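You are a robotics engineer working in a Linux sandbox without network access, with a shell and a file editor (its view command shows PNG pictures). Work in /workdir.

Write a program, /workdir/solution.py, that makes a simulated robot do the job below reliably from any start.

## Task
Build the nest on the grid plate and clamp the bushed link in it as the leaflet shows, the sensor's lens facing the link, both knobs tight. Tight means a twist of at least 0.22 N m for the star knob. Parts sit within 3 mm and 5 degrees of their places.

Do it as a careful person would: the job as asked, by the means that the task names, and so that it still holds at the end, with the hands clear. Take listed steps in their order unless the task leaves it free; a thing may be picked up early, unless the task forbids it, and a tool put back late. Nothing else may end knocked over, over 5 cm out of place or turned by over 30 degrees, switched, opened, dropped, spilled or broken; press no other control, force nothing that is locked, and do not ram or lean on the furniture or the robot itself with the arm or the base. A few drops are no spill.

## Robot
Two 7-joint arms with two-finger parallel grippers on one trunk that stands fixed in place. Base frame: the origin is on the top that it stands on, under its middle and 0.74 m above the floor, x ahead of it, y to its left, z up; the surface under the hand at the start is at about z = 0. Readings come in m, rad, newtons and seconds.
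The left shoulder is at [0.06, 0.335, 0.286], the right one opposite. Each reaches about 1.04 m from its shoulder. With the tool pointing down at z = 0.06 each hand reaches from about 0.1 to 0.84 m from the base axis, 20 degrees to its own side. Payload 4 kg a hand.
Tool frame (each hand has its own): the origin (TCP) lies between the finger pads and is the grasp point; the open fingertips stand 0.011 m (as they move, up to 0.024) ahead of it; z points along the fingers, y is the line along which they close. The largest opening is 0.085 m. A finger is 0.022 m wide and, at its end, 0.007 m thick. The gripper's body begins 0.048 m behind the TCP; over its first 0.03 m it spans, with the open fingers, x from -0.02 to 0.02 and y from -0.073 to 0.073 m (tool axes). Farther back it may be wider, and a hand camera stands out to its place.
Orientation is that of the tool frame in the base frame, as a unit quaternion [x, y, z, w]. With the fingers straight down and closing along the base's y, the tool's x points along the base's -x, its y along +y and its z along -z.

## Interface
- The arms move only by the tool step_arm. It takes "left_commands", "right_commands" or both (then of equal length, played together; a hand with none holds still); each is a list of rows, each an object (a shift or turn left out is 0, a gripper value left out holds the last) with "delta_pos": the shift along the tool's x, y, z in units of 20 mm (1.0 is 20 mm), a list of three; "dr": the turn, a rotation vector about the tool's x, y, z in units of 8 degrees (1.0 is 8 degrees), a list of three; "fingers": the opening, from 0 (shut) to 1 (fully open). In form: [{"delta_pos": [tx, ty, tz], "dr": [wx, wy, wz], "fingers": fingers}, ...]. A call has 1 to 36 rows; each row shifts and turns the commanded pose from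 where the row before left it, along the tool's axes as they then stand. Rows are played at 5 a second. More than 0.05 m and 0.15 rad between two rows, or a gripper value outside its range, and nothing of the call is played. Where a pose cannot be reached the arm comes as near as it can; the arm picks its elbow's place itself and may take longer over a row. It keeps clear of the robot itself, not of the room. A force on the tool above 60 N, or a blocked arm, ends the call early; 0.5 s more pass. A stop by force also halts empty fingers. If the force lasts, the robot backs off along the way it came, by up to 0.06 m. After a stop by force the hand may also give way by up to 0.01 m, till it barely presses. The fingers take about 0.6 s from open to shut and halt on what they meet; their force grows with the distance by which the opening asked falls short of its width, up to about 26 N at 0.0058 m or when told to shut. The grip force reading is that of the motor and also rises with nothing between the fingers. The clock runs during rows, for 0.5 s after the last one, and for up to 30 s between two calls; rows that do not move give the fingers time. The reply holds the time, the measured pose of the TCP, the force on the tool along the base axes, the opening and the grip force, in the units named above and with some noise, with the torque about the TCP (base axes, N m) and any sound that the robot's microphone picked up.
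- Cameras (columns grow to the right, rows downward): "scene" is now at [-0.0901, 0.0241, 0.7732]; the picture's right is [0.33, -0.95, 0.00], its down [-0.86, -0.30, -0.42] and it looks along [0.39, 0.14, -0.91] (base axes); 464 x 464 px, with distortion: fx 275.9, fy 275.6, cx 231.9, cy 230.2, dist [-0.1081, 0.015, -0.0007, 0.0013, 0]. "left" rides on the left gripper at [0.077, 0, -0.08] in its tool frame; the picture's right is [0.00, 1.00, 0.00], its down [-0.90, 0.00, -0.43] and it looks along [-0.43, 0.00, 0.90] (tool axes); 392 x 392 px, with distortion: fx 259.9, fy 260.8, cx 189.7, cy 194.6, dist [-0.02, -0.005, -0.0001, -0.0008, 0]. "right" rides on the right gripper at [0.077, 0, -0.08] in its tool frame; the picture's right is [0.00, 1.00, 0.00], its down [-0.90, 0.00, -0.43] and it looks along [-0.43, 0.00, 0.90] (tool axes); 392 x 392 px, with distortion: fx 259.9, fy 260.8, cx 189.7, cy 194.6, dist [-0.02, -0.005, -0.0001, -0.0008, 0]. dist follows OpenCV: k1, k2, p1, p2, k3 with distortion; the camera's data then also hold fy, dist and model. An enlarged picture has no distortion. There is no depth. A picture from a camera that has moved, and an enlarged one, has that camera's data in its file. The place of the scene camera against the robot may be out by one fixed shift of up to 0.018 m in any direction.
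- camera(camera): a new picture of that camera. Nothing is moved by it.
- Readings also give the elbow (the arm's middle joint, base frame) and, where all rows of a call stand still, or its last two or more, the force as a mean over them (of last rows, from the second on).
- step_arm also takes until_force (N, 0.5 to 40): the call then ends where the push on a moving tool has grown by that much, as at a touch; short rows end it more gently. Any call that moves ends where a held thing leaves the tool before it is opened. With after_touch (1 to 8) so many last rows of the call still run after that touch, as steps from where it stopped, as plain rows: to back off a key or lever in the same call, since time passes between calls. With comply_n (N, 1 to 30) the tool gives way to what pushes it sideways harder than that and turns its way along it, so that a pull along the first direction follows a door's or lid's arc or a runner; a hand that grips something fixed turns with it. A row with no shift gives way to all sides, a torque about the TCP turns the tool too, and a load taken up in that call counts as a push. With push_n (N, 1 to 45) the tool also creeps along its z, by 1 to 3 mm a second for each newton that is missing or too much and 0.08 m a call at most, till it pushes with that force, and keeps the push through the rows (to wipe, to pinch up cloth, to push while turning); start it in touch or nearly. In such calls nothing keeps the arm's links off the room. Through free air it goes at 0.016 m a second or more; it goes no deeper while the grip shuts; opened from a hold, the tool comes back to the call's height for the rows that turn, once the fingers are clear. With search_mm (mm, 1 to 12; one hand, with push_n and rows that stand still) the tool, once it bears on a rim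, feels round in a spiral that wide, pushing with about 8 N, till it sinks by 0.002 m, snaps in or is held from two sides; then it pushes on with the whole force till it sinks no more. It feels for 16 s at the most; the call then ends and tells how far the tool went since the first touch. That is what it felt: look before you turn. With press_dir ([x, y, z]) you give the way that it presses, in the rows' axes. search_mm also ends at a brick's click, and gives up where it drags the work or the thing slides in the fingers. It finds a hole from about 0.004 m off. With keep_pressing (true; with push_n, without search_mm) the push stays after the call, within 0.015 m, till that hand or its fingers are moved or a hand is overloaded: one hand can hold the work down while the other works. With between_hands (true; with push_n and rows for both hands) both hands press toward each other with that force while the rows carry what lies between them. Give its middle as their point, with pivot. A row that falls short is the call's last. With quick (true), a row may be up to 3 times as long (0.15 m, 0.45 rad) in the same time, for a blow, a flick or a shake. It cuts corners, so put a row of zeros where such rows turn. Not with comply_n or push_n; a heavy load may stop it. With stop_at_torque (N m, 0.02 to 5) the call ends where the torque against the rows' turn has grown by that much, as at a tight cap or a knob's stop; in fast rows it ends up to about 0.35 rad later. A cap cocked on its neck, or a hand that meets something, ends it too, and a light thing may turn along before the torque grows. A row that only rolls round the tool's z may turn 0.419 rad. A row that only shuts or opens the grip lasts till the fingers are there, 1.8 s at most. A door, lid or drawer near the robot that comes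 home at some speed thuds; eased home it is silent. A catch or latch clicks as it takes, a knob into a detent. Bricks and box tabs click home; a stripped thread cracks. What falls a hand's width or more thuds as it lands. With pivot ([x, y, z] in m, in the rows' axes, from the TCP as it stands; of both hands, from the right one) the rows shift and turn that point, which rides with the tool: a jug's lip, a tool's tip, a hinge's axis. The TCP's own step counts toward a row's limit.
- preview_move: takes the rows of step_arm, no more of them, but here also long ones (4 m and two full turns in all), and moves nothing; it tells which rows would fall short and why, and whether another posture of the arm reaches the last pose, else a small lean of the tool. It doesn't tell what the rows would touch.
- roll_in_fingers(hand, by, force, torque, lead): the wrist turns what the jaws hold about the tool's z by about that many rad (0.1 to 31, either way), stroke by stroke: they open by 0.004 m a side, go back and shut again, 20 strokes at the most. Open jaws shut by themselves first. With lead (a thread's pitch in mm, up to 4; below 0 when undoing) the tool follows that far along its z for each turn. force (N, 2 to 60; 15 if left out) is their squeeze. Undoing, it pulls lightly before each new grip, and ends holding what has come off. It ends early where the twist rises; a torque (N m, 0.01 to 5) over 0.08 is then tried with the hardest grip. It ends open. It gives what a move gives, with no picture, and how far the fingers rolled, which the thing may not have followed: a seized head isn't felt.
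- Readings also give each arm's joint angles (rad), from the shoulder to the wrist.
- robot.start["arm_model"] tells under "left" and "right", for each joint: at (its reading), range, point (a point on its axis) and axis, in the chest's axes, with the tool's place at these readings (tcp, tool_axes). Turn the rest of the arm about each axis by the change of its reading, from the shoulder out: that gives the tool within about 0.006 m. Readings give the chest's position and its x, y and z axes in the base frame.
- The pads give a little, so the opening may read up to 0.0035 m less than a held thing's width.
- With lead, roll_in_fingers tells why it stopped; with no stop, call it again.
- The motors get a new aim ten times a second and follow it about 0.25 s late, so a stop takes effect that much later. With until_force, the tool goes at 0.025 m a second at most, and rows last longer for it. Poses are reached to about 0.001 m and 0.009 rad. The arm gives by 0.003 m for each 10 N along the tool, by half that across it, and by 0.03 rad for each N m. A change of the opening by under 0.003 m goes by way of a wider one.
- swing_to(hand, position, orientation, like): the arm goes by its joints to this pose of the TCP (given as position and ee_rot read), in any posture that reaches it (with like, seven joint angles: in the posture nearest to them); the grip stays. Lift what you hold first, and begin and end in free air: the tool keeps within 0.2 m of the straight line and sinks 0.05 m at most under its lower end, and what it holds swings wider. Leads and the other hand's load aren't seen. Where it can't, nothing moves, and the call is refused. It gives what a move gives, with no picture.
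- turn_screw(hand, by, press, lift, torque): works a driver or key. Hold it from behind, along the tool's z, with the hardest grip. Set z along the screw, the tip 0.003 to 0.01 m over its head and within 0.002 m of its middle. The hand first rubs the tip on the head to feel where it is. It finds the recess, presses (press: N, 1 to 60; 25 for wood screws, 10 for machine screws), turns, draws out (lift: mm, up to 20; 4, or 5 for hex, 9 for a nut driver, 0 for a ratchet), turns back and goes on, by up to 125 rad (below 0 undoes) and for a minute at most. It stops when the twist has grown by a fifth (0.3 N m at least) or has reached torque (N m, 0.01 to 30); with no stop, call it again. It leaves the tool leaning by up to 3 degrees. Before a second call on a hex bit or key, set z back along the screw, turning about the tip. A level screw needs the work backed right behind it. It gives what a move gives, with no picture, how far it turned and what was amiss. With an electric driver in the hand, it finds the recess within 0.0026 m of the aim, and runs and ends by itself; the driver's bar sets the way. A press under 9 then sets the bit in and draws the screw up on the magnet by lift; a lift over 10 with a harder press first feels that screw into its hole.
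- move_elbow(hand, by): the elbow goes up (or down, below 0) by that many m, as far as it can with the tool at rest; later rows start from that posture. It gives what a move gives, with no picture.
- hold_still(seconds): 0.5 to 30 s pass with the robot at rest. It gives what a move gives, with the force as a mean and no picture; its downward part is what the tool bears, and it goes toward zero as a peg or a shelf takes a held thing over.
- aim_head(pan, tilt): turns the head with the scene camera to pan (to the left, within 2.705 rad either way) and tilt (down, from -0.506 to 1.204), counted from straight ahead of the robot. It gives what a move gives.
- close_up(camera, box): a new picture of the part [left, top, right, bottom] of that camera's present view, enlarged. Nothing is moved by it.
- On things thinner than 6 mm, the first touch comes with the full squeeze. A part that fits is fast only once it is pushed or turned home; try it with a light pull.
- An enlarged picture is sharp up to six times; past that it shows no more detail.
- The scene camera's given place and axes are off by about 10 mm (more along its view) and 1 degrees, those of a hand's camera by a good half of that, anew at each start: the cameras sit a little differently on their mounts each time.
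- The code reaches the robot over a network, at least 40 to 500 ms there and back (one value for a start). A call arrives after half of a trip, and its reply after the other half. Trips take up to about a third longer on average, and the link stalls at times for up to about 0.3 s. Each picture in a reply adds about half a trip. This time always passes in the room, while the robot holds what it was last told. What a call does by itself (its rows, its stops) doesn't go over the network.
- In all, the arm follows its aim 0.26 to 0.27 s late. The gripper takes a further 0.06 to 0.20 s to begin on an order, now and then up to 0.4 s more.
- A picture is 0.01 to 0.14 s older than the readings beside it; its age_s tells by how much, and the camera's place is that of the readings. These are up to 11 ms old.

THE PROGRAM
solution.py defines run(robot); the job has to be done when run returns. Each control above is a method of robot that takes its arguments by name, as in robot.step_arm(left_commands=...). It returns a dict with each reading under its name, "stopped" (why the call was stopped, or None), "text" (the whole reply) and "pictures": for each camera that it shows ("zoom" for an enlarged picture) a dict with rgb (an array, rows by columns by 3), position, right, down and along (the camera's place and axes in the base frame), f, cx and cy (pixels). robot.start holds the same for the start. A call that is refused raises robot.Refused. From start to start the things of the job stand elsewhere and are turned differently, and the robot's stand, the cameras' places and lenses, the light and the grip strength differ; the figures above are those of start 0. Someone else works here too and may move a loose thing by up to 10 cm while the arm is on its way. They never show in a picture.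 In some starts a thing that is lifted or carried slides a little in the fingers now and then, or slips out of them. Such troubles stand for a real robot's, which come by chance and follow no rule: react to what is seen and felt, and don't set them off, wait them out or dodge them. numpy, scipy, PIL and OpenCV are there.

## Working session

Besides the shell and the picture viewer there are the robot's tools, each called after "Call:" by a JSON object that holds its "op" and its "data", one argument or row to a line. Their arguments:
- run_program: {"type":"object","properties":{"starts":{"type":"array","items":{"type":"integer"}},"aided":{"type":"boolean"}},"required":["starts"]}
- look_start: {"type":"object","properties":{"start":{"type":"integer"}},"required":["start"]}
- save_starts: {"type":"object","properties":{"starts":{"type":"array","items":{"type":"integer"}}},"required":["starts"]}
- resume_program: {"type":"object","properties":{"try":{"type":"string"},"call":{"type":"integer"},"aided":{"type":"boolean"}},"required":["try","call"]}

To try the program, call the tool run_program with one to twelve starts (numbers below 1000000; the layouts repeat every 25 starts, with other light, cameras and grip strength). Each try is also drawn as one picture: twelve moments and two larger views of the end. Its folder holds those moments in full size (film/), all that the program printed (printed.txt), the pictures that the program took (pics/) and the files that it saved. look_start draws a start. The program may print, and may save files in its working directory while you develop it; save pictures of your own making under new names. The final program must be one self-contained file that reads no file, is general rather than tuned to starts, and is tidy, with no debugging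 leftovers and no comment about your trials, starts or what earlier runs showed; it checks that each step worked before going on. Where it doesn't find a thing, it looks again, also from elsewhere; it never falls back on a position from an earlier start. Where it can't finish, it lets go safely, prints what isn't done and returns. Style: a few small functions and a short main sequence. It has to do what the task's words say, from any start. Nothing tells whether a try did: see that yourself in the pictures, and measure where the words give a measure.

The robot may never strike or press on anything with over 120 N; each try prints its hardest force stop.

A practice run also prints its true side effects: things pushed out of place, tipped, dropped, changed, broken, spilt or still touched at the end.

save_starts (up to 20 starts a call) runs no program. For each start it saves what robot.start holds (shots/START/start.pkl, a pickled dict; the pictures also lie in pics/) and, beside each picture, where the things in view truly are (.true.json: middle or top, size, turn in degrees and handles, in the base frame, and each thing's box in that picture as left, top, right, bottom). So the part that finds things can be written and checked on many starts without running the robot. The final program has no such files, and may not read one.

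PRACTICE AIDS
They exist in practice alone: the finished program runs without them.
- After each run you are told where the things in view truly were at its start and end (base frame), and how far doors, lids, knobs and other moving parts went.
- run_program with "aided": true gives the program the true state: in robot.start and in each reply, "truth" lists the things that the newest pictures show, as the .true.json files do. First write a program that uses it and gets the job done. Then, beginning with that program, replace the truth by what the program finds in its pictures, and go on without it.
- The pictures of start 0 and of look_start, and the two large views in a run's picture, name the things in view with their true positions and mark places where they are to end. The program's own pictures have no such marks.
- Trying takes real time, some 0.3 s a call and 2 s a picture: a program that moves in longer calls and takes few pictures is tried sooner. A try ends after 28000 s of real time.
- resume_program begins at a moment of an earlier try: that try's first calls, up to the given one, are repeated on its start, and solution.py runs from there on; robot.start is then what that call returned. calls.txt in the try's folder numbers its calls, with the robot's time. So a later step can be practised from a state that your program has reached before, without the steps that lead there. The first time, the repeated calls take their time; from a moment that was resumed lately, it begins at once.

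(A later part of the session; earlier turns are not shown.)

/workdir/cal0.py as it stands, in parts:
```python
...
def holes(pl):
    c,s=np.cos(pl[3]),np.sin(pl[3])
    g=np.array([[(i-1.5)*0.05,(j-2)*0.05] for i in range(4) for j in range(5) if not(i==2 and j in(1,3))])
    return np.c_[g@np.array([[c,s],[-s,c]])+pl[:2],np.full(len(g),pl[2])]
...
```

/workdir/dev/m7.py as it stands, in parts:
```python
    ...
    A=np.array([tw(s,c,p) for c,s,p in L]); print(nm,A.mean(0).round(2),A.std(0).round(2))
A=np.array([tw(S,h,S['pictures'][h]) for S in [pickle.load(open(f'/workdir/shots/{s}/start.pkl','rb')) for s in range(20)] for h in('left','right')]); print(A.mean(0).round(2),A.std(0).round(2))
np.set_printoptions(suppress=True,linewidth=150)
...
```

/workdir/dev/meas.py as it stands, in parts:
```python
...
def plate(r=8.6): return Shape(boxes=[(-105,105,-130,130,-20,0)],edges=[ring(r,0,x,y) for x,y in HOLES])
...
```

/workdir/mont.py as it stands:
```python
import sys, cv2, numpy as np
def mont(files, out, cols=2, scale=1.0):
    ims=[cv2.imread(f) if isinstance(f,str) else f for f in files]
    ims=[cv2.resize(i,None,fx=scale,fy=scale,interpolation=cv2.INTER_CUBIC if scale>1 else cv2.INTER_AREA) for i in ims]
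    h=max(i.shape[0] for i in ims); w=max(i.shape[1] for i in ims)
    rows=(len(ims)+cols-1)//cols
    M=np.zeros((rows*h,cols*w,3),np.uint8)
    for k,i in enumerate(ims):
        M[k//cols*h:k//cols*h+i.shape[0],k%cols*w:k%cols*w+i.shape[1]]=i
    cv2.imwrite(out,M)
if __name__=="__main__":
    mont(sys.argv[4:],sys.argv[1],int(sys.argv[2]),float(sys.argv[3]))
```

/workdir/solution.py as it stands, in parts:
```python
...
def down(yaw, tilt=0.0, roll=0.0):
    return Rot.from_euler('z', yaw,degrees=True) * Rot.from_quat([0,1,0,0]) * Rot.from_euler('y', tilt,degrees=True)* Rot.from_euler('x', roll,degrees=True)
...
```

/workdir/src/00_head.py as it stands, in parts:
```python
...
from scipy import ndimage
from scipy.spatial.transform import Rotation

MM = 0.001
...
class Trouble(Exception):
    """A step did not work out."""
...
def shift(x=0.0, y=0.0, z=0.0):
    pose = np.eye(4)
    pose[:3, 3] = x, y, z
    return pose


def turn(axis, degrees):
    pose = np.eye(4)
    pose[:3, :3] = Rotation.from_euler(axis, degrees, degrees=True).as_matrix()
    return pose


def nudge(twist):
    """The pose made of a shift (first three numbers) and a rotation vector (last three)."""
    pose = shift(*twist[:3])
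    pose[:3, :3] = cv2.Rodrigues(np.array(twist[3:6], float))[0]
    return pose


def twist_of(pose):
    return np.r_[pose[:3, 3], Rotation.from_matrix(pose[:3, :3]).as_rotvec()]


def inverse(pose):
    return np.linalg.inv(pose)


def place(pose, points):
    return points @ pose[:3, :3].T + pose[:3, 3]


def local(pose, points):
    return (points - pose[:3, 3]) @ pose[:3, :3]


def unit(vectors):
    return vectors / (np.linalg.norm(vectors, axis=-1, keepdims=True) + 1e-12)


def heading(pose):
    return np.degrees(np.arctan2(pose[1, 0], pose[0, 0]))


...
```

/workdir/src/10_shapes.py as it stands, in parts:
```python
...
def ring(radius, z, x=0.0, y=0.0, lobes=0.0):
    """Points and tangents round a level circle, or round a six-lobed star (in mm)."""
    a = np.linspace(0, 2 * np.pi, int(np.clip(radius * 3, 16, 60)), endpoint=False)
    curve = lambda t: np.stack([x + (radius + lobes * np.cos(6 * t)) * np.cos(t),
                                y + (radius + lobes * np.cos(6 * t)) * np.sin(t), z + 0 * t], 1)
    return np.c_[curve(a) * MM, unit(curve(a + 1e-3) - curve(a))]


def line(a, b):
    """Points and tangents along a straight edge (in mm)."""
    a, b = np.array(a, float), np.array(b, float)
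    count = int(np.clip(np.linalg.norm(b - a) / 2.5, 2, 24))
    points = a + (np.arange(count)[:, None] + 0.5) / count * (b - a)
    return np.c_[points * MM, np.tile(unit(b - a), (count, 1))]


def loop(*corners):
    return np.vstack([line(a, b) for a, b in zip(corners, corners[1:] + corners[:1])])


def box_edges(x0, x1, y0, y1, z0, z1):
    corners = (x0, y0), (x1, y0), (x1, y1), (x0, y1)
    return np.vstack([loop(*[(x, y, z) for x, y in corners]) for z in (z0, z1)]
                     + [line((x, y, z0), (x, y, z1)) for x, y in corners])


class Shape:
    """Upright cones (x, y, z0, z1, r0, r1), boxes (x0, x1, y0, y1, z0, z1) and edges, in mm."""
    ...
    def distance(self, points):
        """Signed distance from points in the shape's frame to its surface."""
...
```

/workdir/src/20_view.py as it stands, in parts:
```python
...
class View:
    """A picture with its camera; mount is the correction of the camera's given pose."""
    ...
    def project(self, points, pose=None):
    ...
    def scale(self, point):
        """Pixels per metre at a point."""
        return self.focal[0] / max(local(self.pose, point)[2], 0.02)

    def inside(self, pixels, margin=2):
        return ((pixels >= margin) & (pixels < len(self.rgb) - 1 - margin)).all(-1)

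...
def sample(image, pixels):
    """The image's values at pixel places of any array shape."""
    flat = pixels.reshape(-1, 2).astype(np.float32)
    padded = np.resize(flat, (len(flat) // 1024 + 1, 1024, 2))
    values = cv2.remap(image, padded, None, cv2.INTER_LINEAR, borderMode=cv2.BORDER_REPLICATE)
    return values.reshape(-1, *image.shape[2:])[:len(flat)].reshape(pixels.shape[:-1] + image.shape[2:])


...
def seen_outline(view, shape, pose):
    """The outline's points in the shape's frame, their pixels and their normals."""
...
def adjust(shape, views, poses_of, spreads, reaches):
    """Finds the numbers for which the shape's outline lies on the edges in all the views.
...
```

```bash
cd /workdir; cat > src/15_parts.py <<'EOF'

# ---------------------------------------------------------------- the kit (mm, z up from the foot)

def peg(cones, edges, boxes=()):
    """A part that stands on a shank which fits the plate's holes."""
    return Shape([(0, 0, 0, 14, 5.8, 5.8)] + cones, boxes, [ring(5.6, 0.5)] + edges)


def link_shape():
    eyes = [ring(r, z, x) for x in (-100, 100) for r, z in ((17, 16), (7.1, 16), (17, 0))]
    arms = [line((24 * s, 14 * t, z), (84 * s, 10.8 * t, z))
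            for s in (-1, 1) for t in (-1, 1) for z in (0, 14.7)]
    tab = [line((11.7 * s, -24, z), (11.7 * s, -55, z)) for s in (-1, 1) for z in (0, 15)]
    return Shape([(0, 0, 0, 34, 24, 24), (100, 0, 0, 16, 17, 17), (-100, 0, 0, 16, 17, 17)],
                 [(-85, 85, -11, 11, 0, 15), (-11.7, 11.7, -63, 0, 0, 15)],
                 [ring(24, 34), ring(14.4, 34), ring(24, 0), line((-5, -63, 15), (5, -63, 15))]
                 + eyes + arms + tab)


def sensor_shape():
    """The lens looks along -y."""
    lens = [(5.2 * np.cos(a), -11.7, 46 + 5.2 * np.sin(a)) for a in np.arange(8) * np.pi / 4]
    return peg([], [box_edges(-10.7, 10.7, -9.8, 9.8, 14.3, 59.6), loop(*lens),
                    loop((-6.8, -10.1, 33), (6.8, -10.1, 33), (6.8, -10.1, 54), (-6.8, -10.1, 54)),
                    loop((-6.9, -9.6, 60), (6.9, -9.6, 60), (6.9, -3.7, 60), (-6.9, -3.7, 60))],
               [(-10.8, 10.8, -9.9, 9.9, 14, 59.8)])


GRID = [(x, y) for x in (-75, -25, 25, 75) for y in (-100, -50, 0, 50, 100)]
STUDS = [(25, 50), (25, -50)]
HOLES = [spot for spot in GRID if spot not in STUDS]
PLATE_TOP = 32 * MM

SHAPES = {
    "pad": peg([(0, 0, 14, 35, 11.9, 11.9), (0, 0, 35, 38, 11.9, 8.7)],
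               [ring(8.7, 38), ring(11.9, 14.2)]),
    "pin": peg([(0, 0, 14, 35.3, 11.5, 11.5), (0, 0, 35.3, 51, 6.8, 6.8), (0, 0, 51, 60, 6.8, 2.7)],
               [ring(11.4, 35.3), ring(11.4, 14), ring(6.8, 35.5), ring(2.7, 60)]),
    "post": peg([(0, 0, 14, 54, 9.9, 9.9)], [ring(9.8, 53.8), ring(9.8, 14)]),
    "sensor": sensor_shape(),
    "link": link_shape(),
    "bush": Shape([(0, 0, 1.5, 25.5, 14.1, 14.1), (0, 0, 25.5, 34.5, 17.9, 17.9)], (),
                  [ring(17.8, 33.6), ring(17.8, 25.7), ring(14.1, 1.8), ring(7.3, 35.2), ring(5.2, 35.2)]),
    "strap": Shape((), [(-12, 12, -62, 62, 0, 12)], [box_edges(-12, 12, -62, 62, 0, 12), ring(5.2, 12)]),
    "washer": Shape([(0, 0, 0, 6, 13, 13)], (), [ring(13, 6), ring(4.4, 6), ring(13, 0)]),
    "knob": Shape([(0, 0, 0, 4, 9, 9), (0, 0, 4, 8, 9, 9)] + [(0, 0, z, z + 3.5, 15.5, 15.5) for z in (8, 11.5, 15, 18.5)],
                  (), [ring(16.8, 21.7, lobes=1.3), ring(4.3, 22)]),
    "stand": Shape((), [(-50, 50, -16, 16, 0, 3)], [loop((-50, -16, 3), (50, -16, 3), (50, 16, 3), (-50, 16, 3))]),
    "board": Shape((), [(-108, 108, -56, 56, 0, 22)], [box_edges(-108, 108, -56, 56, 0, 22)]),
    "plate": Shape([(x, y, 0, 68, 4, 4) for x, y in STUDS] + [(x, y, 0, 4, 8, 8) for x, y in STUDS],
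                   [(-105, 105, -130, 130, -32, 0), (-100, 100, -150, 150, -32, -18)],
                   [ring(8.8, 0, x, y) for x, y in HOLES]
                   + [loop((-105, -130, 0), (105, -130, 0), (105, 130, 0), (-105, 130, 0))]),
    "leaflet": Shape((), [(-2, 2, -210, 210, 0, 305)],
                     [loop((-2, -210, 0), (-2, 210, 0), (-2, 210, 305), (-2, -210, 305))]),
    "slab": Shape((), [(0, 2000, -2000, 2000, -2000, 2000)]),
    "mast": Shape([(0, 0, 0, 140, 52, 52)], [(-60, 78, -24, 24, 70, 135)]),
    "pole": Shape([(0, 0, 0, 750, 24, 24)]),
    "shoulder": Shape([(0, 0, 0, 335, 50, 50)]),
}
LEAFLET_LEAN = 30
LEAFLET_DEPTH = 0.2


class Thing:
    def __init__(self, kind, pose):
        self.kind, self.shape, self.pose = kind, SHAPES[kind], pose
        self.placed = False

    @property
    def middle(self):
        return place(self.pose, self.shape.middle)


def clearance(balls, things):
    """The least gap between the things and each set of balls (..., n, 4: middle and radius)."""
    flat = balls.reshape(-1, 4)
    gaps = np.full(len(flat), 0.1)
    for thing in things:
        points = local(thing.pose, flat[:, :3])
        near = (np.abs(points - thing.shape.middle) - thing.shape.size / 2).max(1) - flat[:, 3] < gaps
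        gaps[near] = np.minimum(gaps[near], thing.shape.distance(points[near]) - flat[near, 3])
    return gaps.reshape(balls.shape[:-1]).min(-1)


def carried(balls, poses):
    """The balls moved by each of the poses."""
    middles = np.einsum("kij,nj->kni", poses[:, :3, :3], balls[:, :3]) + poses[:, None, :3, 3]
    return np.concatenate([middles, np.broadcast_to(balls[:, 3:], middles.shape[:2] + (1,))], -1)

EOF
cat > src/30_arm.py <<'EOF'

# ---------------------------------------------------------------- the gripper's bulk

FULL_OPENING = 85 * MM
DOWN = turn("y", 180)
CAMERA = shift(0.077, 0, -0.08) @ turn("y", -25.46) @ turn("z", 90)


def tip_ahead(opening):
    """How far the fingertips stand ahead of the TCP."""
    return np.sqrt(0.0575 ** 2 - (opening / 2 - 0.0055) ** 2) - 0.0328


def gripper_balls(opening):
    """Balls in the tool frame that cover the fingers, the linkage, the camera and the wrist."""
    face, tip = opening / 2 / MM, tip_ahead(opening) / MM
    skin = [(0, 0), (4, 0), (7.5, 0), (7.5, 4), (14, 7), (14, 14), (14, 22), (14, 30), (14, 38),
            (0, 6), (0, 14), (0, 25), (0, 38), (7, 12), (7, 25)]
    half = [(x, face + y, tip - z, 0) for y, z in skin for x in (-11, -5.5, 0, 5.5, 11)]
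    for t in np.linspace(0, 1, 5):
        half += [(x, (face + 9) * (1 - t) + 13 * t, (tip - 44) * (1 - t) - 77 * t, 8) for x in (-13, 0, 13)]
        half += [(x, (face + 26) * (1 - t) + 64 * t, (tip - 51) * (1 - t) - 80 * t, 9) for x in (-6, 6)]
    half += [(0, face + 18, tip - 46, 9), (0, 14, -67, 21), (0, 26, -88, 23), (62, 30, -160, 28)]
    body = [(82, 0, -97, 27), (55, 0, -110, 20), (-38, 0, -95, 25), (-38, 0, -115, 25), (62, 0, -160, 28)]
    body += [(0, 0, z, 43) for z in (-125, -155)] + [(0, 0, z, 52) for z in (-195, -235, -275, -310)]
    return np.array(half + [(x, -y, z, r) for x, y, z, r in half] + body) * MM


def finger_shape(opening):
    """What hides things from the hand's own camera."""
    face, tip = opening / 2 / MM, tip_ahead(opening) / MM
    half = [(-11, 11, face + 0.5, face + 8, tip - 38, tip + 1), (-9, 9, face + 7, face + 15, tip - 40, tip - 5),
            (-20, 20, face + 3, face + 18, tip - 75, tip - 38), (-12, 12, face + 10, 76, -90, tip - 42)]
    return Shape((), half + [(a, b, -d, -c, e, f) for a, b, c, d, e, f in half] + [(-20, 20, -42, 42, -100, -48)])


def load_balls(thing, grip):
    """A held thing's bulk in the tool frame, given its pose in that frame."""
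    points = place(grip, thing.shape.edges[::3, :3])
    return np.c_[points, np.zeros(len(points))]


# ---------------------------------------------------------------- an arm's geometry

class Linkage:
    """Forward and inverse kinematics of one arm, for many postures at once."""

    def __init__(self, start, side):
        model = start["arm_model"][side]
        chest = shift(*start["chest position"])
        chest[:3, :3] = np.array(start["chest axes"]).T
        self.points = place(chest, np.array(model["point"]))
        self.axes = unit(np.array(model["axis"]) @ chest[:3, :3].T)
        self.rest = np.array(model["at"])
        self.low, self.high = np.array(model["range"]).T + np.array([[0.06], [-0.06]])
        tool = shift(*model["tcp"])
        tool[:3, :3] = Rotation.from_matrix(np.array(model["tool_axes"]).T).as_matrix()
        self.tool = chest @ tool

    def chain(self, joints):
        """Tool poses, joint points and joint axes."""
        poses = np.tile(np.eye(4), (len(joints), 1, 1))
        points, axes = np.zeros((2, len(joints), 7, 3))
        for i in range(7):
            axes[:, i] = poses[:, :3, :3] @ self.axes[i]
            points[:, i] = poses[:, :3, :3] @ self.points[i] + poses[:, :3, 3]
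            step = Rotation.from_rotvec(np.outer(joints[:, i] - self.rest[i], self.axes[i])).as_matrix()
            poses[:, :3, :3] = poses[:, :3, :3] @ step
            poses[:, :3, 3] = points[:, i] - poses[:, :3, :3] @ self.points[i]
        return poses @ self.tool, points, axes

    def elbow_up(self, goals):
        """Rough postures with the elbow high, facing the goals."""
        wrists = goals[:, :3, 3] - 0.31 * goals[:, :3, 2] - self.points[1]
        joints = np.tile([0, 0.5, 0, 1.6, 0, 1.0, 0], (len(goals), 1))
        joints[:, 0] = self.axes[0, 2] * np.arctan2(wrists[:, 1], wrists[:, 0])
        poses, _, axes = self.chain(joints)
        x, wanted = poses[:, :3, 0], goals[:, :3, 0]
        joints[:, 6] = np.arctan2(np.sum(np.cross(x, wanted) * axes[:, 6], 1), np.sum(x * wanted, 1))
        return joints

    def solve(self, goals, near=None):
        """Postures for the tool poses, and which of them get there."""
        goals = np.reshape(goals, (-1, 4, 4))
        joints = self.elbow_up(goals) if near is None else np.broadcast_to(near, (len(goals), 7)).copy()
        for round_ in range(26):
            poses, points, axes = self.chain(joints)
            twist = Rotation.from_matrix(goals[:, :3, :3] @ poses[:, :3, :3].transpose(0, 2, 1)).as_rotvec()
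            miss = np.c_[goals[:, :3, 3] - poses[:, :3, 3], 0.3 * twist]
            slopes = np.concatenate([np.cross(axes, poses[:, None, :3, 3] - points), 0.3 * axes], -1)
            relax = -joints * (0, 0, 0.4, 0, 0.15, 0, 0) * (near is None and round_ < 16)
            rest = miss - np.einsum("kji,kj->ki", slopes, relax)
            pull = np.linalg.solve(slopes.transpose(0, 2, 1) @ slopes + 4e-4 * np.eye(6), rest[..., None])
            step = (slopes @ pull)[..., 0] + relax
            joints = joints + step / np.maximum(np.abs(step).max(1, keepdims=True) / 0.4, 1)
            joints[:, :6] = np.clip(joints[:, :6], self.low[:6], self.high[:6])
        if near is None:
            joints[:, 6] = (joints[:, 6] + np.pi) % (2 * np.pi) - np.pi
        return joints, (np.linalg.norm(miss, axis=1) < 1.5 * MM) & (np.abs(joints[:, 6]) < 2.85)

    def limb_balls(self, joints):
        """Balls along the upper arm and the forearm."""
        points = self.chain(joints)[1]
        t = np.linspace(0, 1, 8)[:, None]
        middles = np.concatenate([points[:, i, None] * (1 - t) + points[:, i + 2, None] * t for i in (1, 3)], 1)
        return np.concatenate([middles, np.full(middles.shape[:2] + (1,), 0.058)], -1)


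def strain(joints):
    """How awkward postures are: near a joint's end, near a straight joint, or twisted."""
    over = lambda values, limit, width: np.maximum(values - limit, 0) / width
    return (over(np.abs(joints[:, 6]), 1.9, 0.5) ** 2 + over(joints[:, 3], 2.3, 0.12) ** 2
            + over(-joints[:, 3], -0.8, 0.3) ** 2 + over(-joints[:, 5], -0.5, 0.2) ** 2
            + over(joints[:, 5], 1.8, 0.12) ** 2 + over(np.abs(joints[:, 4]), 0.8, 0.5) ** 2
            + over(np.abs(joints[:, 0]), 2.5, 0.3) ** 2)


def between(a, b, count):
    """Poses on the straight way from a to b, b included."""
    spin = twist_of(inverse(a) @ b)[3:]
    poses = np.array([a @ nudge([0, 0, 0, *(spin * t)]) for t in np.arange(1, count + 1) / count])
    poses[:, :3, 3] = np.linspace(a[:3, 3], b[:3, 3], count + 1)[1:]
    return poses


def paced(poses):
    """Resamples a dense way into rows that start and end softly."""
    steps = np.array([twist_of(inverse(a) @ b) for a, b in zip(poses, poses[1:])])
    effort = np.maximum(np.linalg.norm(steps[:, :3], axis=1) / 0.045, np.linalg.norm(steps[:, 3:], axis=1) / 0.14)
    along = np.r_[0, np.cumsum(effort + 1e-6)]
    count = int(np.ceil(along[-1])) + 2
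    shares = np.minimum(np.minimum(np.arange(1, count + 1), np.arange(count, 0, -1)) / 3, 1)
    marks = np.interp(np.cumsum(shares) / shares.sum() * along[-1], along, np.arange(len(poses)))
    index = np.minimum(marks.astype(int), len(steps) - 1)
    return [poses[i] @ nudge(steps[i] * (mark - i)) for i, mark in zip(index, marks)]


# ---------------------------------------------------------------- an arm's moves and looks

class Arm:
    def __init__(self, cell, side):
        self.cell, self.side = cell, side
        self.linkage = Linkage(cell.robot.start, side)
        self.mount = np.eye(4)
        self.load = None        # the held thing
        self.grip = None        # its pose in the tool frame
        self.parked = False

    def reading(self, name):
        return np.array(self.cell.readings[f"{self.side}_{name}"])

    @property
    def pose(self):
        pose = shift(*self.reading("position"))
        pose[:3, :3] = Rotation.from_quat(self.reading("ee_rot")).as_matrix()
        return pose

    @property
    def opening(self):
        return float(np.clip(self.reading("opening"), 0, FULL_OPENING))

    @property
    def other(self):
        return next(arm for arm in self.cell.arms if arm is not self)

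    def balls(self):
        balls = gripper_balls(self.opening)
        return balls if self.load is None else np.vstack([balls, load_balls(self.load, self.grip)])

    def bulk(self, joints, balls=None):
        """Balls that cover the arm, its hand and its load in each of the postures."""
        hand = carried(self.balls() if balls is None else balls, self.linkage.chain(joints)[0])
        return np.concatenate([self.linkage.limb_balls(joints), hand], 1)

    def room(self, joints, balls=None, beside_other=True):
        """The gap that the arm keeps in each posture from the room, the things and the robot."""
        bulk = self.bulk(joints, balls)
        things = [thing for thing in self.cell.obstacles() if thing is not self.load]
        gaps = np.minimum(clearance(bulk[:, 16:], things), clearance(bulk[:, 3:16], things))
        large = bulk[:, bulk[0, :, 3] > 8.5 * MM]
        pairs = [(bulk[:, :5], large[:, 16:])]
        if beside_other:
            other = self.other.bulk(self.other.reading("joint angles")[None])
            pairs.append((other[:, other[0, :, 3] > 8.5 * MM] + (0, 0, 0, 0.02), large))
        for a, b in pairs:
            spans = np.linalg.norm(a[:, :, None, :3] - b[:, None, :, :3], axis=-1)
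            gaps = np.minimum(gaps, (spans - a[:, :, None, 3] - b[:, None, :, 3]).min((1, 2)))
        return gaps

    def play(self, poses, opening=None, rests=0, **options):
        """Leads the tool through the poses, a row each. Returns why it stopped early, if it did."""
        rows, last = [], self.pose
        for pose in list(poses) + [None] * rests:
            step = np.zeros(6) if pose is None else twist_of(inverse(last) @ pose)
            rows.append({"delta_pos": (step[:3] / 0.02).tolist(), "dr": (step[3:] / np.radians(8)).tolist()})
            last = last if pose is None else pose
        if opening is not None:
            rows[0]["fingers"] = float(np.clip(opening / FULL_OPENING, 0, 1))
        self.parked = False
        for first in range(0, len(rows), 36):
            reply = self.cell.call("step_arm", **{f"{self.side}_commands": rows[first:first + 36]}, **options)
            if reply["stopped"]:
                return reply["stopped"]
        return None

    def glide(self, goal, step=0.02, **options):
        """Moves on a straight line."""
        way = twist_of(inverse(self.pose) @ goal)
        count = int(max(np.linalg.norm(way[:3]) / step, np.linalg.norm(way[3:]) / 0.1)) + 1
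        return self.play(between(self.pose, goal, count), **options)

    def off(self, goal):
        """How far the tool is from a pose, with its turn counted at a finger's length."""
        miss = twist_of(inverse(self.pose) @ goal)
        return max(np.linalg.norm(miss[:3]), 0.07 * np.linalg.norm(miss[3:]))

    def routes(self, joints):
        """Ways to a posture as lists of postures, the shortest first."""
        here = self.linkage.solve(self.pose, self.reading("joint angles"))[0][0]
        ends = np.array([here, joints])
        yield ends
        for height in (0.13, 0.18, 0.24, 0.32):
            poses = self.linkage.chain(ends)[0]
            poses[:, 2, 3] = np.maximum(poses[:, 2, 3], height)
            lifted = self.linkage.solve(poses, ends)[0]
            yield np.array([here, *lifted, joints])
            for shoulder, elbow in ((0.1, 1.9), (-0.15, 2.0)):
                tucked = lifted.copy()
                tucked[:, 1:6] = shoulder, 0, elbow, 0, np.pi - shoulder - elbow
                yield np.array([here, lifted[0], tucked.mean(0), lifted[1], joints])
                yield np.array([here, lifted[0], *tucked, lifted[1], joints])

    def route(self, joints):
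        """The tool's way to a posture, clear of everything; None if there is none."""
        best, best_gap = None, 0.3
        for stops in self.routes(joints):
            dense = np.vstack([np.linspace(a, b, int(np.abs(b - a).max() / 0.04) + 2)
                               for a, b in zip(stops, stops[1:])])
            poses, gaps = self.linkage.chain(dense)[0], self.room(dense)
            wanted = 0.025
            for end in (0, -1):
                away = np.linalg.norm(poses[:, :3, 3] - poses[end, :3, 3], axis=1)
                wanted = np.minimum(wanted, gaps[end] - 2 * MM + 0.25 * away)
            gap = 1 + np.min(gaps - wanted) / 0.025
            if gap >= 1:
                return poses
            if gap > best_gap and gaps.min() > min(gaps[0], 2 * MM) - MM:
                best, best_gap = poses, gap
        return best

    def travel(self, goal, joints=None, opening=None):
        """Goes to a pose by a free way and comes to rest there."""
        if joints is None:
            joints = self.linkage.solve(goal)[0][0]
        for _ in range(3):
            way = self.route(joints)
            if way is None:
                break
            stopped = self.play(paced(np.array([self.pose, *way[1:-1], goal])), opening, rests=2)
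            twisted = np.abs(self.reading("joint angles") - joints).max() > 0.9
            if self.off(goal) < 4 * MM and not stopped:
                if twisted:
                    self.cell.call("move_elbow", hand=self.side, by=0.3)
                return
            note(f"{self.side} arm fell short by {self.off(goal) / MM:.0f} mm: {stopped}")
            self.cell.call("move_elbow", hand=self.side, by=0.3)
        raise Trouble(f"the {self.side} arm found no way to {np.round(goal[:3, 3], 3)}")

    def park(self):
        """Draws the arm back to its own side, clear of the work."""
        if self.parked:
            return
        side = np.sign(self.linkage.points[0, 1])
        joints = np.array([[self.linkage.axes[0, 2] * side * np.radians(azimuth), 0, 0, 2.0, 0, 1.14, 0]
                           for azimuth in (75, 95, 115, 135, 55)])
        joints[:, 6] = np.clip(self.reading("joint angles")[6], -1.5, 1.5)
        best = joints[np.argmax(np.minimum(self.room(joints), 0.06))]
        self.travel(self.linkage.chain(best[None])[0][0], best)
        self.parked = True

    def look(self, at=None, reach=None):
        """A picture from the hand's camera, enlarged to the given reach round a point."""
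        lens = View(self.cell.robot.start["pictures"][self.side])
        lens.pose = self.pose @ CAMERA @ self.mount
        view = View(self.cell.picture(self.side, lens, at, reach))
        view.tool = view.given @ inverse(CAMERA)
        view.tool[:3, 3] = self.reading("position")
        view.given = view.tool @ CAMERA
        view.pose = view.given @ self.mount
        view.blockers = [(finger_shape(self.opening), view.tool)]
        return view

EOF
cat > src/40_cell.py <<'EOF'

# ---------------------------------------------------------------- the work cell

def note(text):
    print(text, flush=True)


class Cell:
    """The robot and what is known of its surroundings."""

    def __init__(self, robot):
        self.robot = robot
        self.readings = dict(robot.start)
        self.arms = [Arm(self, side) for side in ("left", "right")]
        self.scene_mount = np.eye(4)
        self.plate = None
        self.parts = []
        self.fixtures = [Thing("slab", turn("y", 90)), Thing("pole", shift(z=0.1) @ turn("y", -16)),
                         Thing("mast", turn("z", np.degrees(self.readings["head pan, tilt"][0])))]
        self.fixtures += [Thing("shoulder", shift(*arm.linkage.points[0, :2])) for arm in self.arms]

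    def call(self, name, **arguments):
        reply = getattr(self.robot, name)(**arguments)
        self.readings.update(reply)
        return reply

    def obstacles(self):
        return self.fixtures + self.parts

    def picture(self, camera, lens, at=None, reach=None):
        if at is None:
            return self.call("camera", camera=camera)["pictures"][camera]
        size = len(lens.rgb)
        half = np.clip(reach * lens.scale(at), size / 12, size / 2)
        u, v = np.clip(lens.project(np.array(at)), half, size - half)
        box = [float(edge) for edge in (u - half, v - half, u + half, v + half)]
        return self.call("close_up", camera=camera, box=box)["pictures"]["zoom"]

    def look(self, at=None, reach=None):
        """A picture from the scene camera, enlarged to the given reach round a point."""
        lens = View(self.robot.start["pictures"]["scene"], self.scene_mount)
        return View(self.picture("scene", lens, at, reach), self.scene_mount)

EOF
cat > src/50_room.py <<'EOF'

# ---------------------------------------------------------------- finding the fixed things

def level_grid(middle, half, step, z):
    """A square of points at one height; the first index runs along x."""
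    ticks = np.arange(-half, half + step / 2, step)
    x, y = np.meshgrid(middle[0] + ticks, middle[1] + ticks, indexing="ij")
    return np.stack([x, y, np.full(x.shape, z)], -1)


def find_plate(view, middle, half, yaws):
    """The plate's rough pose from the pattern of dark holes, and how clear that pattern is."""
    step = 2.5 * MM
    points = level_grid(middle, half + 0.14, step, PLATE_TOP)
    grey = np.log(sample(view.rgb, view.project(points)).mean(-1) + 10)
    around = np.min([np.roll(ndimage.gaussian_filter(grey, 1.2), (round(7 * np.cos(a)), round(7 * np.sin(a))), (0, 1))
                     for a in np.arange(8) * np.pi / 4], 0)
    dark = np.clip(around - ndimage.gaussian_filter(grey, 1.2), 0, 0.4) * view.inside(view.project(points))
    dark = ndimage.gaussian_filter(ndimage.maximum_filter(dark, 2), 0.7) / 0.4
    rim, best = int(0.14 / step), (0, None)
    for yaw in yaws:
        offsets = np.round(place(turn("z", yaw), np.c_[HOLES, np.zeros(len(HOLES))] * MM) / step).astype(int)
        score = sum(dark[rim + i:i - rim, rim + j:j - rim] for i, j, _ in offsets) / len(HOLES)
        i, j = np.unravel_index(score.argmax(), score.shape)
        if score[i, j] > best[0]:
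            best = score[i, j], shift(*points[rim + i, rim + j]) @ turn("z", yaw)
    return best[1], best[0]


def edge_strength(view, pixels, normals, blur):
    """How strongly the picture changes across the normals, from 0 to 1, at a scale in pixels."""
    tone = cv2.GaussianBlur(view.tone, (0, 0), max(0.5 * blur, 0.3))
    gap = max(blur, 1) * normals
    steps = np.linalg.norm(sample(tone, pixels + gap) - sample(tone, pixels - gap), axis=-1)
    return steps / (steps + 1.5 * EDGE) * view.inside(pixels)


def scan(shape, poses, views, half, step, count=80):
    """Slides each pose about on the level; returns the best place of each and its merit."""
    slides = level_grid((0, 0), half, step, 0).reshape(-1, 3)
    found = []
    for pose in poses:
        merit, total = np.zeros(len(slides)), 0
        for view in views:
            points, _, normals = seen_outline(view, shape, pose)
            keep = slice(None, None, len(points) // count + 1)
            pixels = view.project(place(pose, points[keep]) + slides[:, None])
            merit += edge_strength(view, pixels, normals[keep], 0.7 * step * view.scale(pose[:3, 3])).sum(1)
            total += len(points[keep])
        found.append((merit.max() / (total + 5), shift(*slides[merit.argmax()]) @ pose))
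    return sorted(found, key=lambda pair: -pair[0])


def level(spread, yaw_spread):
    """Spreads for a thing that stands on a known level."""
    return [spread, spread, 0, 0, 0, yaw_spread]


def find_leaflet(view, plate):
    """The leaflet leans behind the plate, facing it; its pose is that of its lower edge."""
    foot = plate @ shift(0.22, 0, -PLATE_TOP)
    poses = [foot @ turn("z", yaw) @ turn("y", LEAFLET_LEAN) for yaw in range(-8, 9, 2)]
    pose = scan(SHAPES["leaflet"], poses, [view], 0.13, 5 * MM)[0][1]
    return fit(SHAPES["leaflet"], pose, [view], level(0.01, 0.03), 2 * COARSE)


def find_room(cell):
    """Finds the plate, the leaflet and the wall behind it, roughly, with the scene camera."""
    view = View(cell.robot.start["pictures"]["scene"])
    pose, clarity = find_plate(view, (0.3, 0.1), 0.4, range(-90, 90, 2))
    if clarity < 0.35:
        raise Trouble("the grid plate is not in sight")
    cell.plate = Thing("plate", fit(SHAPES["plate"], pose, [view], level(0.005, 0.03), 1.5 * COARSE)[0])
    leaflet, share = find_leaflet(view, cell.plate.pose)
    wall = cell.plate.pose @ shift(local(cell.plate.pose, leaflet[:3, 3])[0] + LEAFLET_DEPTH)
    cell.fixtures += [cell.plate, Thing("leaflet", leaflet), Thing("slab", wall)]
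    return clarity, share

EOF
cat > dev/load.py <<'EOF'
import glob,pickle,sys,json,time
sys.path.insert(0,'/workdir')
from mont import mont
for f in sorted(glob.glob('/workdir/src/[0-8]*.py')): exec(compile(open(f).read(),f,'exec'))
np.set_printoptions(suppress=True,linewidth=170,precision=3)
class Fake:
    def __init__(s,n): s.start=pickle.load(open(f'/workdir/shots/{n}/start.pkl','rb'))
def draw(v,items,k=2,im=None):
    if im is None: im=cv2.resize(v.rgb[...,::-1].astype(np.uint8),None,fx=k,fy=k,interpolation=cv2.INTER_CUBIC)
    for shape,pose in items:
        _,px,_=seen_outline(v,shape,pose)
        for u in px: cv2.circle(im,tuple(np.round((u+.5)*k-.5).astype(int)),1 if k>1.5 else 0,(255,0,255),-1)
    return im
EOF
cat > dev/t1.py <<'EOF'
exec(open('/workdir/dev/load.py').read())
print(CAMERA)
ims=[]
for n in range(20):
    c=Cell(Fake(n)); t=time.time(); q=find_room(c)
    L=c.fixtures[-2].pose
    print(n,np.array(q),c.plate.pose[:3,3],round(heading(c.plate.pose),1),local(c.plate.pose,L[:3,3]),round(heading(L),1),round(time.time()-t,1))
    v=View(c.robot.start['pictures']['scene'])
    if n in(1,6,9,13,14,17): ims.append(draw(v,[(t.shape,t.pose) for t in c.fixtures if t.kind in('plate','leaflet','mast','pole','shoulder')],1))
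mont(ims,'/workdir/v/a.png',3,1)
a=c.arms[0]; t=time.time()
G=np.array([shift(x,.2,.06)@turn('z',y)@DOWN for x in np.arange(.1,.9,.05) for y in(180,90,0)]); q,ok=a.linkage.solve(G); print(time.time()-t); print(np.c_[G[:,0,3],q,ok,strain(q)][::3])
t=time.time(); print(a.room(q),time.time()-t)
EOF
python3 dev/t1.py
```

```text
[[ 0.    -0.903 -0.43   0.077]
 [ 1.     0.     0.     0.   ]
 [ 0.    -0.43   0.903 -0.08 ]
 [ 0.     0.     0.     1.   ]]
0 [1.    0.775] [0.322 0.21  0.032] 1.2 [ 0.195 -0.018 -0.032] -1.8 1.1
1 [1.    0.756] [0.345 0.175 0.032] -0.4 [ 0.203  0.017 -0.032] 0.2 1.0
2 [1.    0.775] [0.282 0.15  0.032] -0.3 [ 0.197 -0.01  -0.032] -1.1 1.0
3 [1.    0.873] [0.342 0.197 0.032] 0.0 [ 0.185 -0.006 -0.032] 1.4 0.9
4 [1.    0.817] [0.269 0.193 0.032] 0.3 [ 0.199 -0.025 -0.032] 1.1 0.8
5 [1.    0.722] [0.265 0.157 0.032] -0.8 [ 0.195 -0.002 -0.032] -0.9 0.8
6 [1.    0.759] [0.338 0.191 0.032] -2.0 [ 0.199 -0.012 -0.032] -2.2 0.9
7 [1.    0.761] [0.277 0.151 0.032] -0.2 [ 0.189  0.045 -0.032] 1.0 0.9
8 [1.    0.829] [0.329 0.214 0.032] -0.6 [ 0.19  -0.039 -0.032] 2.5 0.9
9 [1.    0.774] [0.343 0.193 0.032] 0.3 [ 0.183 -0.013 -0.032] 0.3 0.9
10 [0.999 0.739] [0.355 0.218 0.032] 1.3 [ 0.2    0.006 -0.032] 0.8 0.7
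11 [1.    0.838] [0.34  0.207 0.032] 0.2 [ 0.203 -0.016 -0.032] -1.4 0.8
12 [1.    0.695] [0.275 0.247 0.032] 0.9 [ 0.21  -0.027 -0.032] 1.1 0.9
13 [1.    0.831] [0.218 0.204 0.032] -44.9 [ 0.196  0.04  -0.032] -44.9 0.9
14 [0.999 0.723] [0.346 0.186 0.032] 1.0 [ 0.2    0.025 -0.032] 2.4 0.9
15 [1.    0.802] [0.302 0.141 0.032] -0.2 [ 0.212 -0.022 -0.032] -0.4 0.9
16 [1.    0.752] [0.267 0.261 0.032] -0.0 [ 0.201  0.039 -0.032] 0.1 0.9
17 [1.   0.79] [0.346 0.254 0.032] 0.9 [ 0.213  0.015 -0.032] -0.1 0.9
18 [1.    0.748] [0.292 0.15  0.032] 0.3 [ 0.208 -0.008 -0.032] 1.1 0.9
19 [1.    0.754] [0.335 0.217 0.032] -0.9 [ 0.205 -0.037 -0.032] -1.2 0.8
0.06450748443603516
[[ 0.1    1.215  0.132 -0.052  2.471  0.029  0.235 -1.294  0.     3.776]
 [ 0.15   0.932  0.218 -0.029  2.471  0.03   0.203 -0.989  0.     4.229]
 [ 0.2    0.731  0.311 -0.013  2.471  0.021  0.196 -0.763  0.     4.335]
 [ 0.25   0.59   0.382 -0.005  2.471  0.008  0.236 -0.602  0.     3.766]
 [ 0.3    0.491  0.429 -0.001  2.396  0.001  0.317 -0.492  1.     1.474]
 [ 0.35   0.417  0.481 -0.001  2.258  0.001  0.403 -0.418  1.     0.235]
 [ 0.4    0.362  0.539 -0.     2.112  0.     0.491 -0.362  1.     0.002]
 [ 0.45   0.319  0.603 -0.     1.958  0.     0.581 -0.318  1.     0.   ]
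 [ 0.5    0.285  0.672  0.     1.793 -0.     0.676 -0.284  1.     0.   ]
 [ 0.55   0.257  0.749  0.     1.615 -0.     0.777 -0.256  1.     0.   ]
 [ 0.6    0.234  0.834  0.     1.42  -0.     0.887 -0.233  1.     0.   ]
 [ 0.65   0.215  0.932  0.     1.199 -0.     1.011 -0.214  1.     0.   ]
 [ 0.7    0.199  1.05   0.     0.932 -0.     1.16  -0.198  1.     0.   ]
 [ 0.75   0.185  1.214  0.     0.56  -0.     1.368 -0.184  1.     0.642]
 [ 0.8    0.169  1.526  0.062  0.095 -0.064  1.802 -0.18   0.     5.524]
 [ 0.85   0.143  1.685  0.1    0.095 -0.112  1.982 -0.216  0.     7.825]]
[ 0.036  0.021  0.061  0.02   0.017  0.039  0.018  0.033  0.033  0.02   0.008  0.02   0.017  0.009  0.017 -0.008  0.017 -0.008  0.017  0.008  0.017  0.017  0.017  0.017
  0.013  0.011  0.046 -0.028 -0.011  0.003 -0.026 -0.024 -0.025 -0.042 -0.042 -0.042 -0.069 -0.043 -0.043 -0.119 -0.088 -0.073 -0.102 -0.102 -0.102 -0.102 -0.119 -0.102] 0.04458451271057129
```

View /workdir/v/a.png

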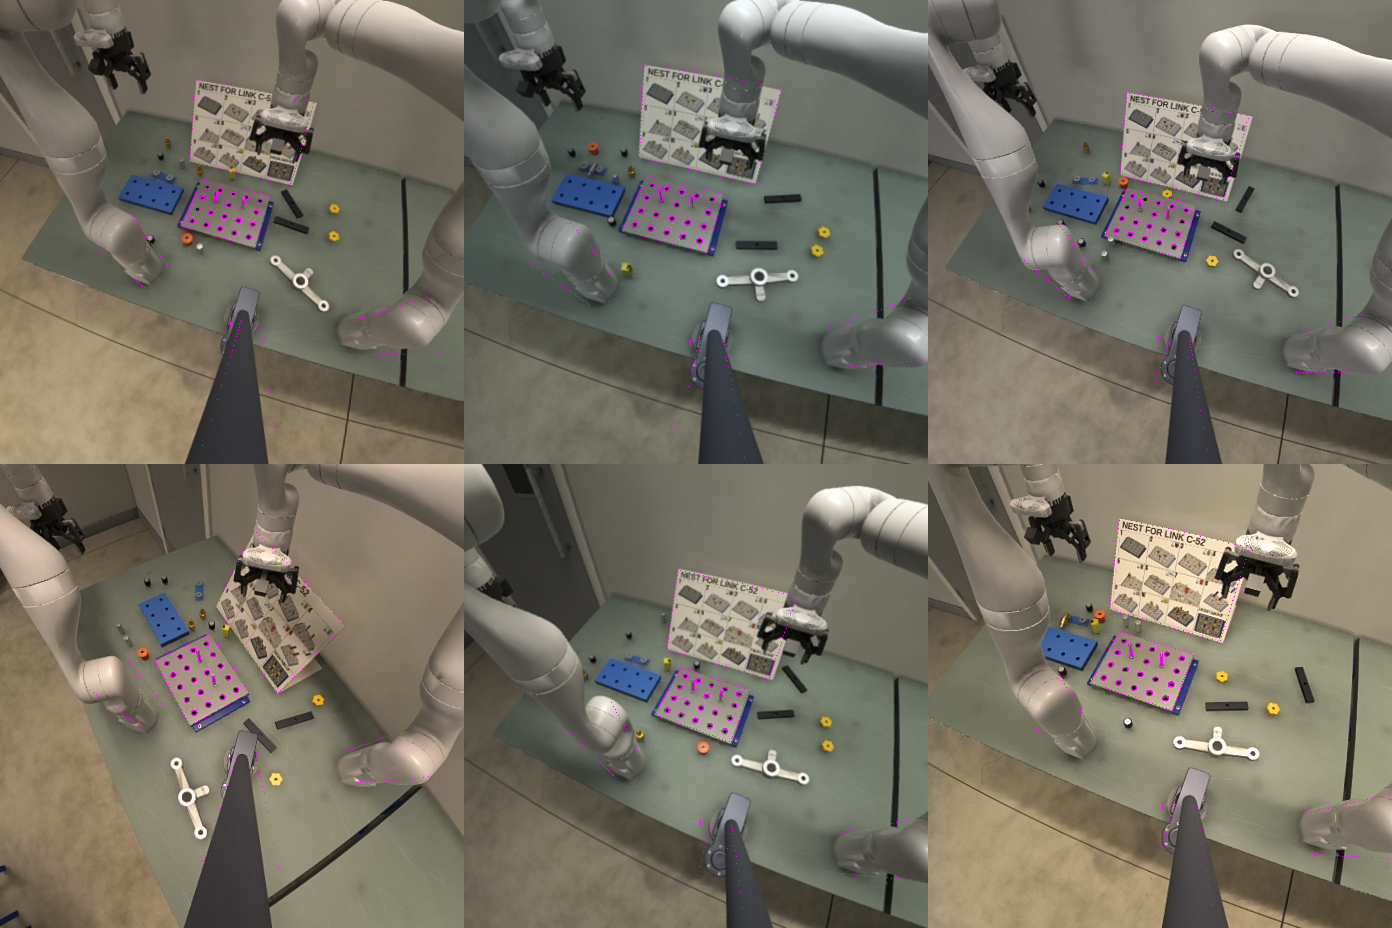

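```bash
cd /workdir; cat > src/55_calib.py <<'EOF'

# ---------------------------------------------------------------- calibration on the plate

def viewpoints(arm, target, yaws, tilts, distances, aside=0.0):
    """Tool poses that aim the camera at the target, with (yaw, tilt, distance) of each.

    At yaw 0 the camera is on the side away from the shoulder; at tilt 25 it looks straight down.
    """
    outward = np.degrees(np.arctan2(*(target - arm.linkage.points[0])[1::-1]))
    choices = np.array([(yaw, tilt, distance) for yaw in yaws for tilt in tilts for distance in distances])
    poses = []
    for yaw, tilt, distance in choices:
        pose = turn("z", outward + 180 + yaw) @ DOWN @ turn("y", tilt)
        pose[:3, 3] = target - place(pose @ CAMERA, np.array([aside, -0.08 * distance, distance]))
        poses.append(pose)
    return np.array(poses), choices


def take_viewpoint(arm, poses, costs):
    """Goes to the cheapest of the poses that the arm can take with ease and room."""
    joints, reached = arm.linkage.solve(poses)
    costs = costs + strain(joints) + 0.3 * np.abs(joints - arm.reading("joint angles")).max(1)
    order = [i for i in np.argsort(costs) if reached[i]][:80]
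    if order:
        for i in np.array(order)[arm.room(joints[order]) > 0.02][:3]:
            try:
                arm.travel(poses[i], joints[i])
                return True
            except Trouble as trouble:
                note(f"{trouble}; trying another viewpoint")
    return False


def fit_mount(views, mount, plate, plate_spreads, reaches):
    """Fits the camera's mount and the plate's pose to the holes in all the views."""
    def poses_of(numbers):
        return plate @ nudge(numbers[6:]), [view.given @ mount @ nudge(numbers[:6]) for view in views]

    numbers, share = adjust(SHAPES["plate"], views, poses_of, [0.012] * 3 + [0.015] * 3 + plate_spreads, reaches)
    pose, cameras = poses_of(numbers)
    for view, camera in zip(views, cameras):
        view.pose = camera
    return mount @ nudge(numbers[:6]), pose, share


CALIBRATION_VIEWS = [(-100, 20, 0.34, 0), (-105, -12, 0.22, 0.06), (0, 40, 0.25, -0.08), (0, 10, 0.2, 0.08),
                     (105, 0, 0.2, -0.06), (100, 30, 0.27, 0.08)]


def calibrate(arm, spread):
    """Looks at the plate from several sides to learn how the hand's camera sits."""
    cell, views = arm.cell, []
    arm.other.park()
    plate = cell.plate.pose
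    sense = 1 if arm.reading("joint angles")[6] * arm.linkage.tool[2, 2] * arm.linkage.axes[6, 2] > 0 else -1
    for yaw, tilt, distance, aside in CALIBRATION_VIEWS:
        poses, choices = viewpoints(arm, plate[:3, 3], sense * yaw + np.arange(-60, 61, 15),
                                    tilt + np.arange(-30, 31, 10), [distance, distance + 0.05], aside)
        if not take_viewpoint(arm, poses, np.sum(((choices - (sense * yaw, tilt, distance)) / (20, 10, 0.05)) ** 2, 1)):
            continue
        view = arm.look()
        rough, clarity = find_plate(view, plate[:2, 3], 0.06, heading(plate) + np.arange(-4, 5))
        if clarity < 0.4:
            continue
        seen = fit(SHAPES["plate"], rough, [view], [0.005, 0.005, 0.012, 0.015, 0.015, 0.03], np.r_[6 * MM, 5 * MM, COARSE])[0]
        views.append((view, seen))
        plate = seen if len(views) == 1 else plate
    if len(views) < 4:
        raise Trouble(f"the {arm.side} camera did not see the plate well")
    return solve_mount(arm, views, spread)


def solve_mount(arm, sightings, spread):
    """Finds the mount for which all sightings tell of one plate, then refines it on the edges."""
    cell = arm.cell
    holes = np.c_[GRID, np.zeros(len(GRID))] * MM
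    spreads = np.array([0.012] * 3 + [0.015] * 3 + [spread, spread, 2 * MM, 1e-5, 1e-5, 2 * spread])

    def misses(numbers):
        mount, plate = nudge(numbers[:6]), cell.plate.pose @ nudge(numbers[6:])
        return np.concatenate([numbers / spreads] + [
            (view.project(place(plate, holes), view.given @ mount) - view.project(place(seen, holes))).ravel()
            for view, seen in sightings])

    numbers = least_squares(misses, np.zeros(12), loss="soft_l1", x_scale=spreads).x
    arm.mount, cell.plate.pose, share = fit_mount(
        [view for view, _ in sightings], nudge(numbers[:6]), cell.plate.pose @ nudge(numbers[6:]),
        [spread, spread, MM, 0, 0, 2 * spread], FINE)
    if share < 0.55:
        raise Trouble(f"the {arm.side} camera could not be calibrated")
    return share

EOF
sed -i 's/^from scipy.spatial.transform import Rotation/from scipy.optimize import least_squares\nfrom scipy.spatial.transform import Rotation/' src/00_head.py
cat > dev/rec.py <<'EOF'

# ---- dev only
import pickle as _pk, time as _tm
np.set_printoptions(suppress=True,linewidth=200,precision=3)
LOG=[]; TRUTH={}
def _keep(cam,v,cell):
    v.cam=cam
    LOG.append(dict(cam=cam,tag=TAG[0],pic=LASTPIC[0],given=v.given.copy(),pose=v.pose.copy(),tool=getattr(v,'tool',None),t=cell.readings['t'],
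        rd={k:x for k,x in cell.readings.items() if k not in('pictures','arm_model','text')},
        things=[(t.kind,t.pose.copy(),t.placed) for t in cell.obstacles()],
        grips={a.side:(a.load.kind,a.grip.copy()) for a in cell.arms if a.load is not None}))
    return v
TAG=['']; LASTPIC=[None]
_pic=Cell.picture
def _p(self,*a,**k):
    LASTPIC[0]=_pic(self,*a,**k); return LASTPIC[0]
Cell.picture=_p
_al=Arm.look
Arm.look=lambda self,*a,**k:_keep(self.side,_al(self,*a,**k),self.cell)
_cl=Cell.look
Cell.look=lambda self,*a,**k:_keep('scene',_cl(self,*a,**k),self)
_tr=Arm.travel
def _travel(self,goal,joints=None,*a,**k):
    t=self.cell.readings['t']; _tr(self,goal,joints,*a,**k)
    print('  travel',self.side,goal[:3,3],'off %.1f'%(self.off(goal)*1000),'dt %.1f'%(self.cell.readings['t']-t),self.reading('joint angles'),'' if joints is None else 'dq %.2f'%np.abs(joints-self.reading('joint angles')).max())
Arm.travel=_travel
def save(cell,**k):
    _pk.dump(dict(log=LOG,mounts={a.side:a.mount for a in cell.arms},scene=cell.scene_mount,plate=cell.plate.pose,start=cell.robot.start,**k),open('log.pkl','wb'))
EOF
cat > dev/x2.py <<'EOF'
def run(robot):
    cell=Cell(robot); t0=_tm.time()
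    try:
        find_room(cell)
        L,R=cell.arms
        TAG[0]='cal'
        print(calibrate(R,0.03),twist_of(R.mount)*1000,cell.plate.pose[:3,3]*1000,heading(cell.plate.pose))
        P=cell.plate.pose.copy()
        print(calibrate(L,0.03),twist_of(L.mount)*1000,cell.plate.pose[:3,3]*1000,heading(cell.plate.pose))
        TAG[0]='survey'
        for X,Y in((.2,.33),(-.1,.45),(-.25,.33)):
            t=place(P,np.array([X,Y,-.02]))
            poses,ch=viewpoints(L,t,range(-120,121,30),(5,15,25),(.36,))
            if take_viewpoint(L,poses,((ch[:,1]-20)/10)**2): L.look()
        L.park()
        TAG[0]='scene'
        cell.look(); cell.look(P[:3,3],.18)
        for X in(-.22,0,.24):
            for Y in(-.42,-.14,.14,.42): cell.look(place(P,np.array([X,Y,-.02])),.2)
        TAG[0]='leaflet'; cell.look(place(cell.fixtures[-2].pose,np.array([0,-.1,.09])),.12)
    finally:
        save(cell); print('real',_tm.time()-t0,_tm.strftime('%H:%M:%S'))
EOF
cat > mk.sh <<'EOF'
#!/bin/bash
cd /workdir
if [ -z "$1" ]; then cat src/[0-9]*.py > solution.py; else cat src/[0-8]*.py dev/rec.py dev/$1.py > solution.py; fi
python3 -m py_compile solution.py; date
EOF
chmod +x mk.sh; ./mk.sh x2
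```

```text
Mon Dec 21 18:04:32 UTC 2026
```

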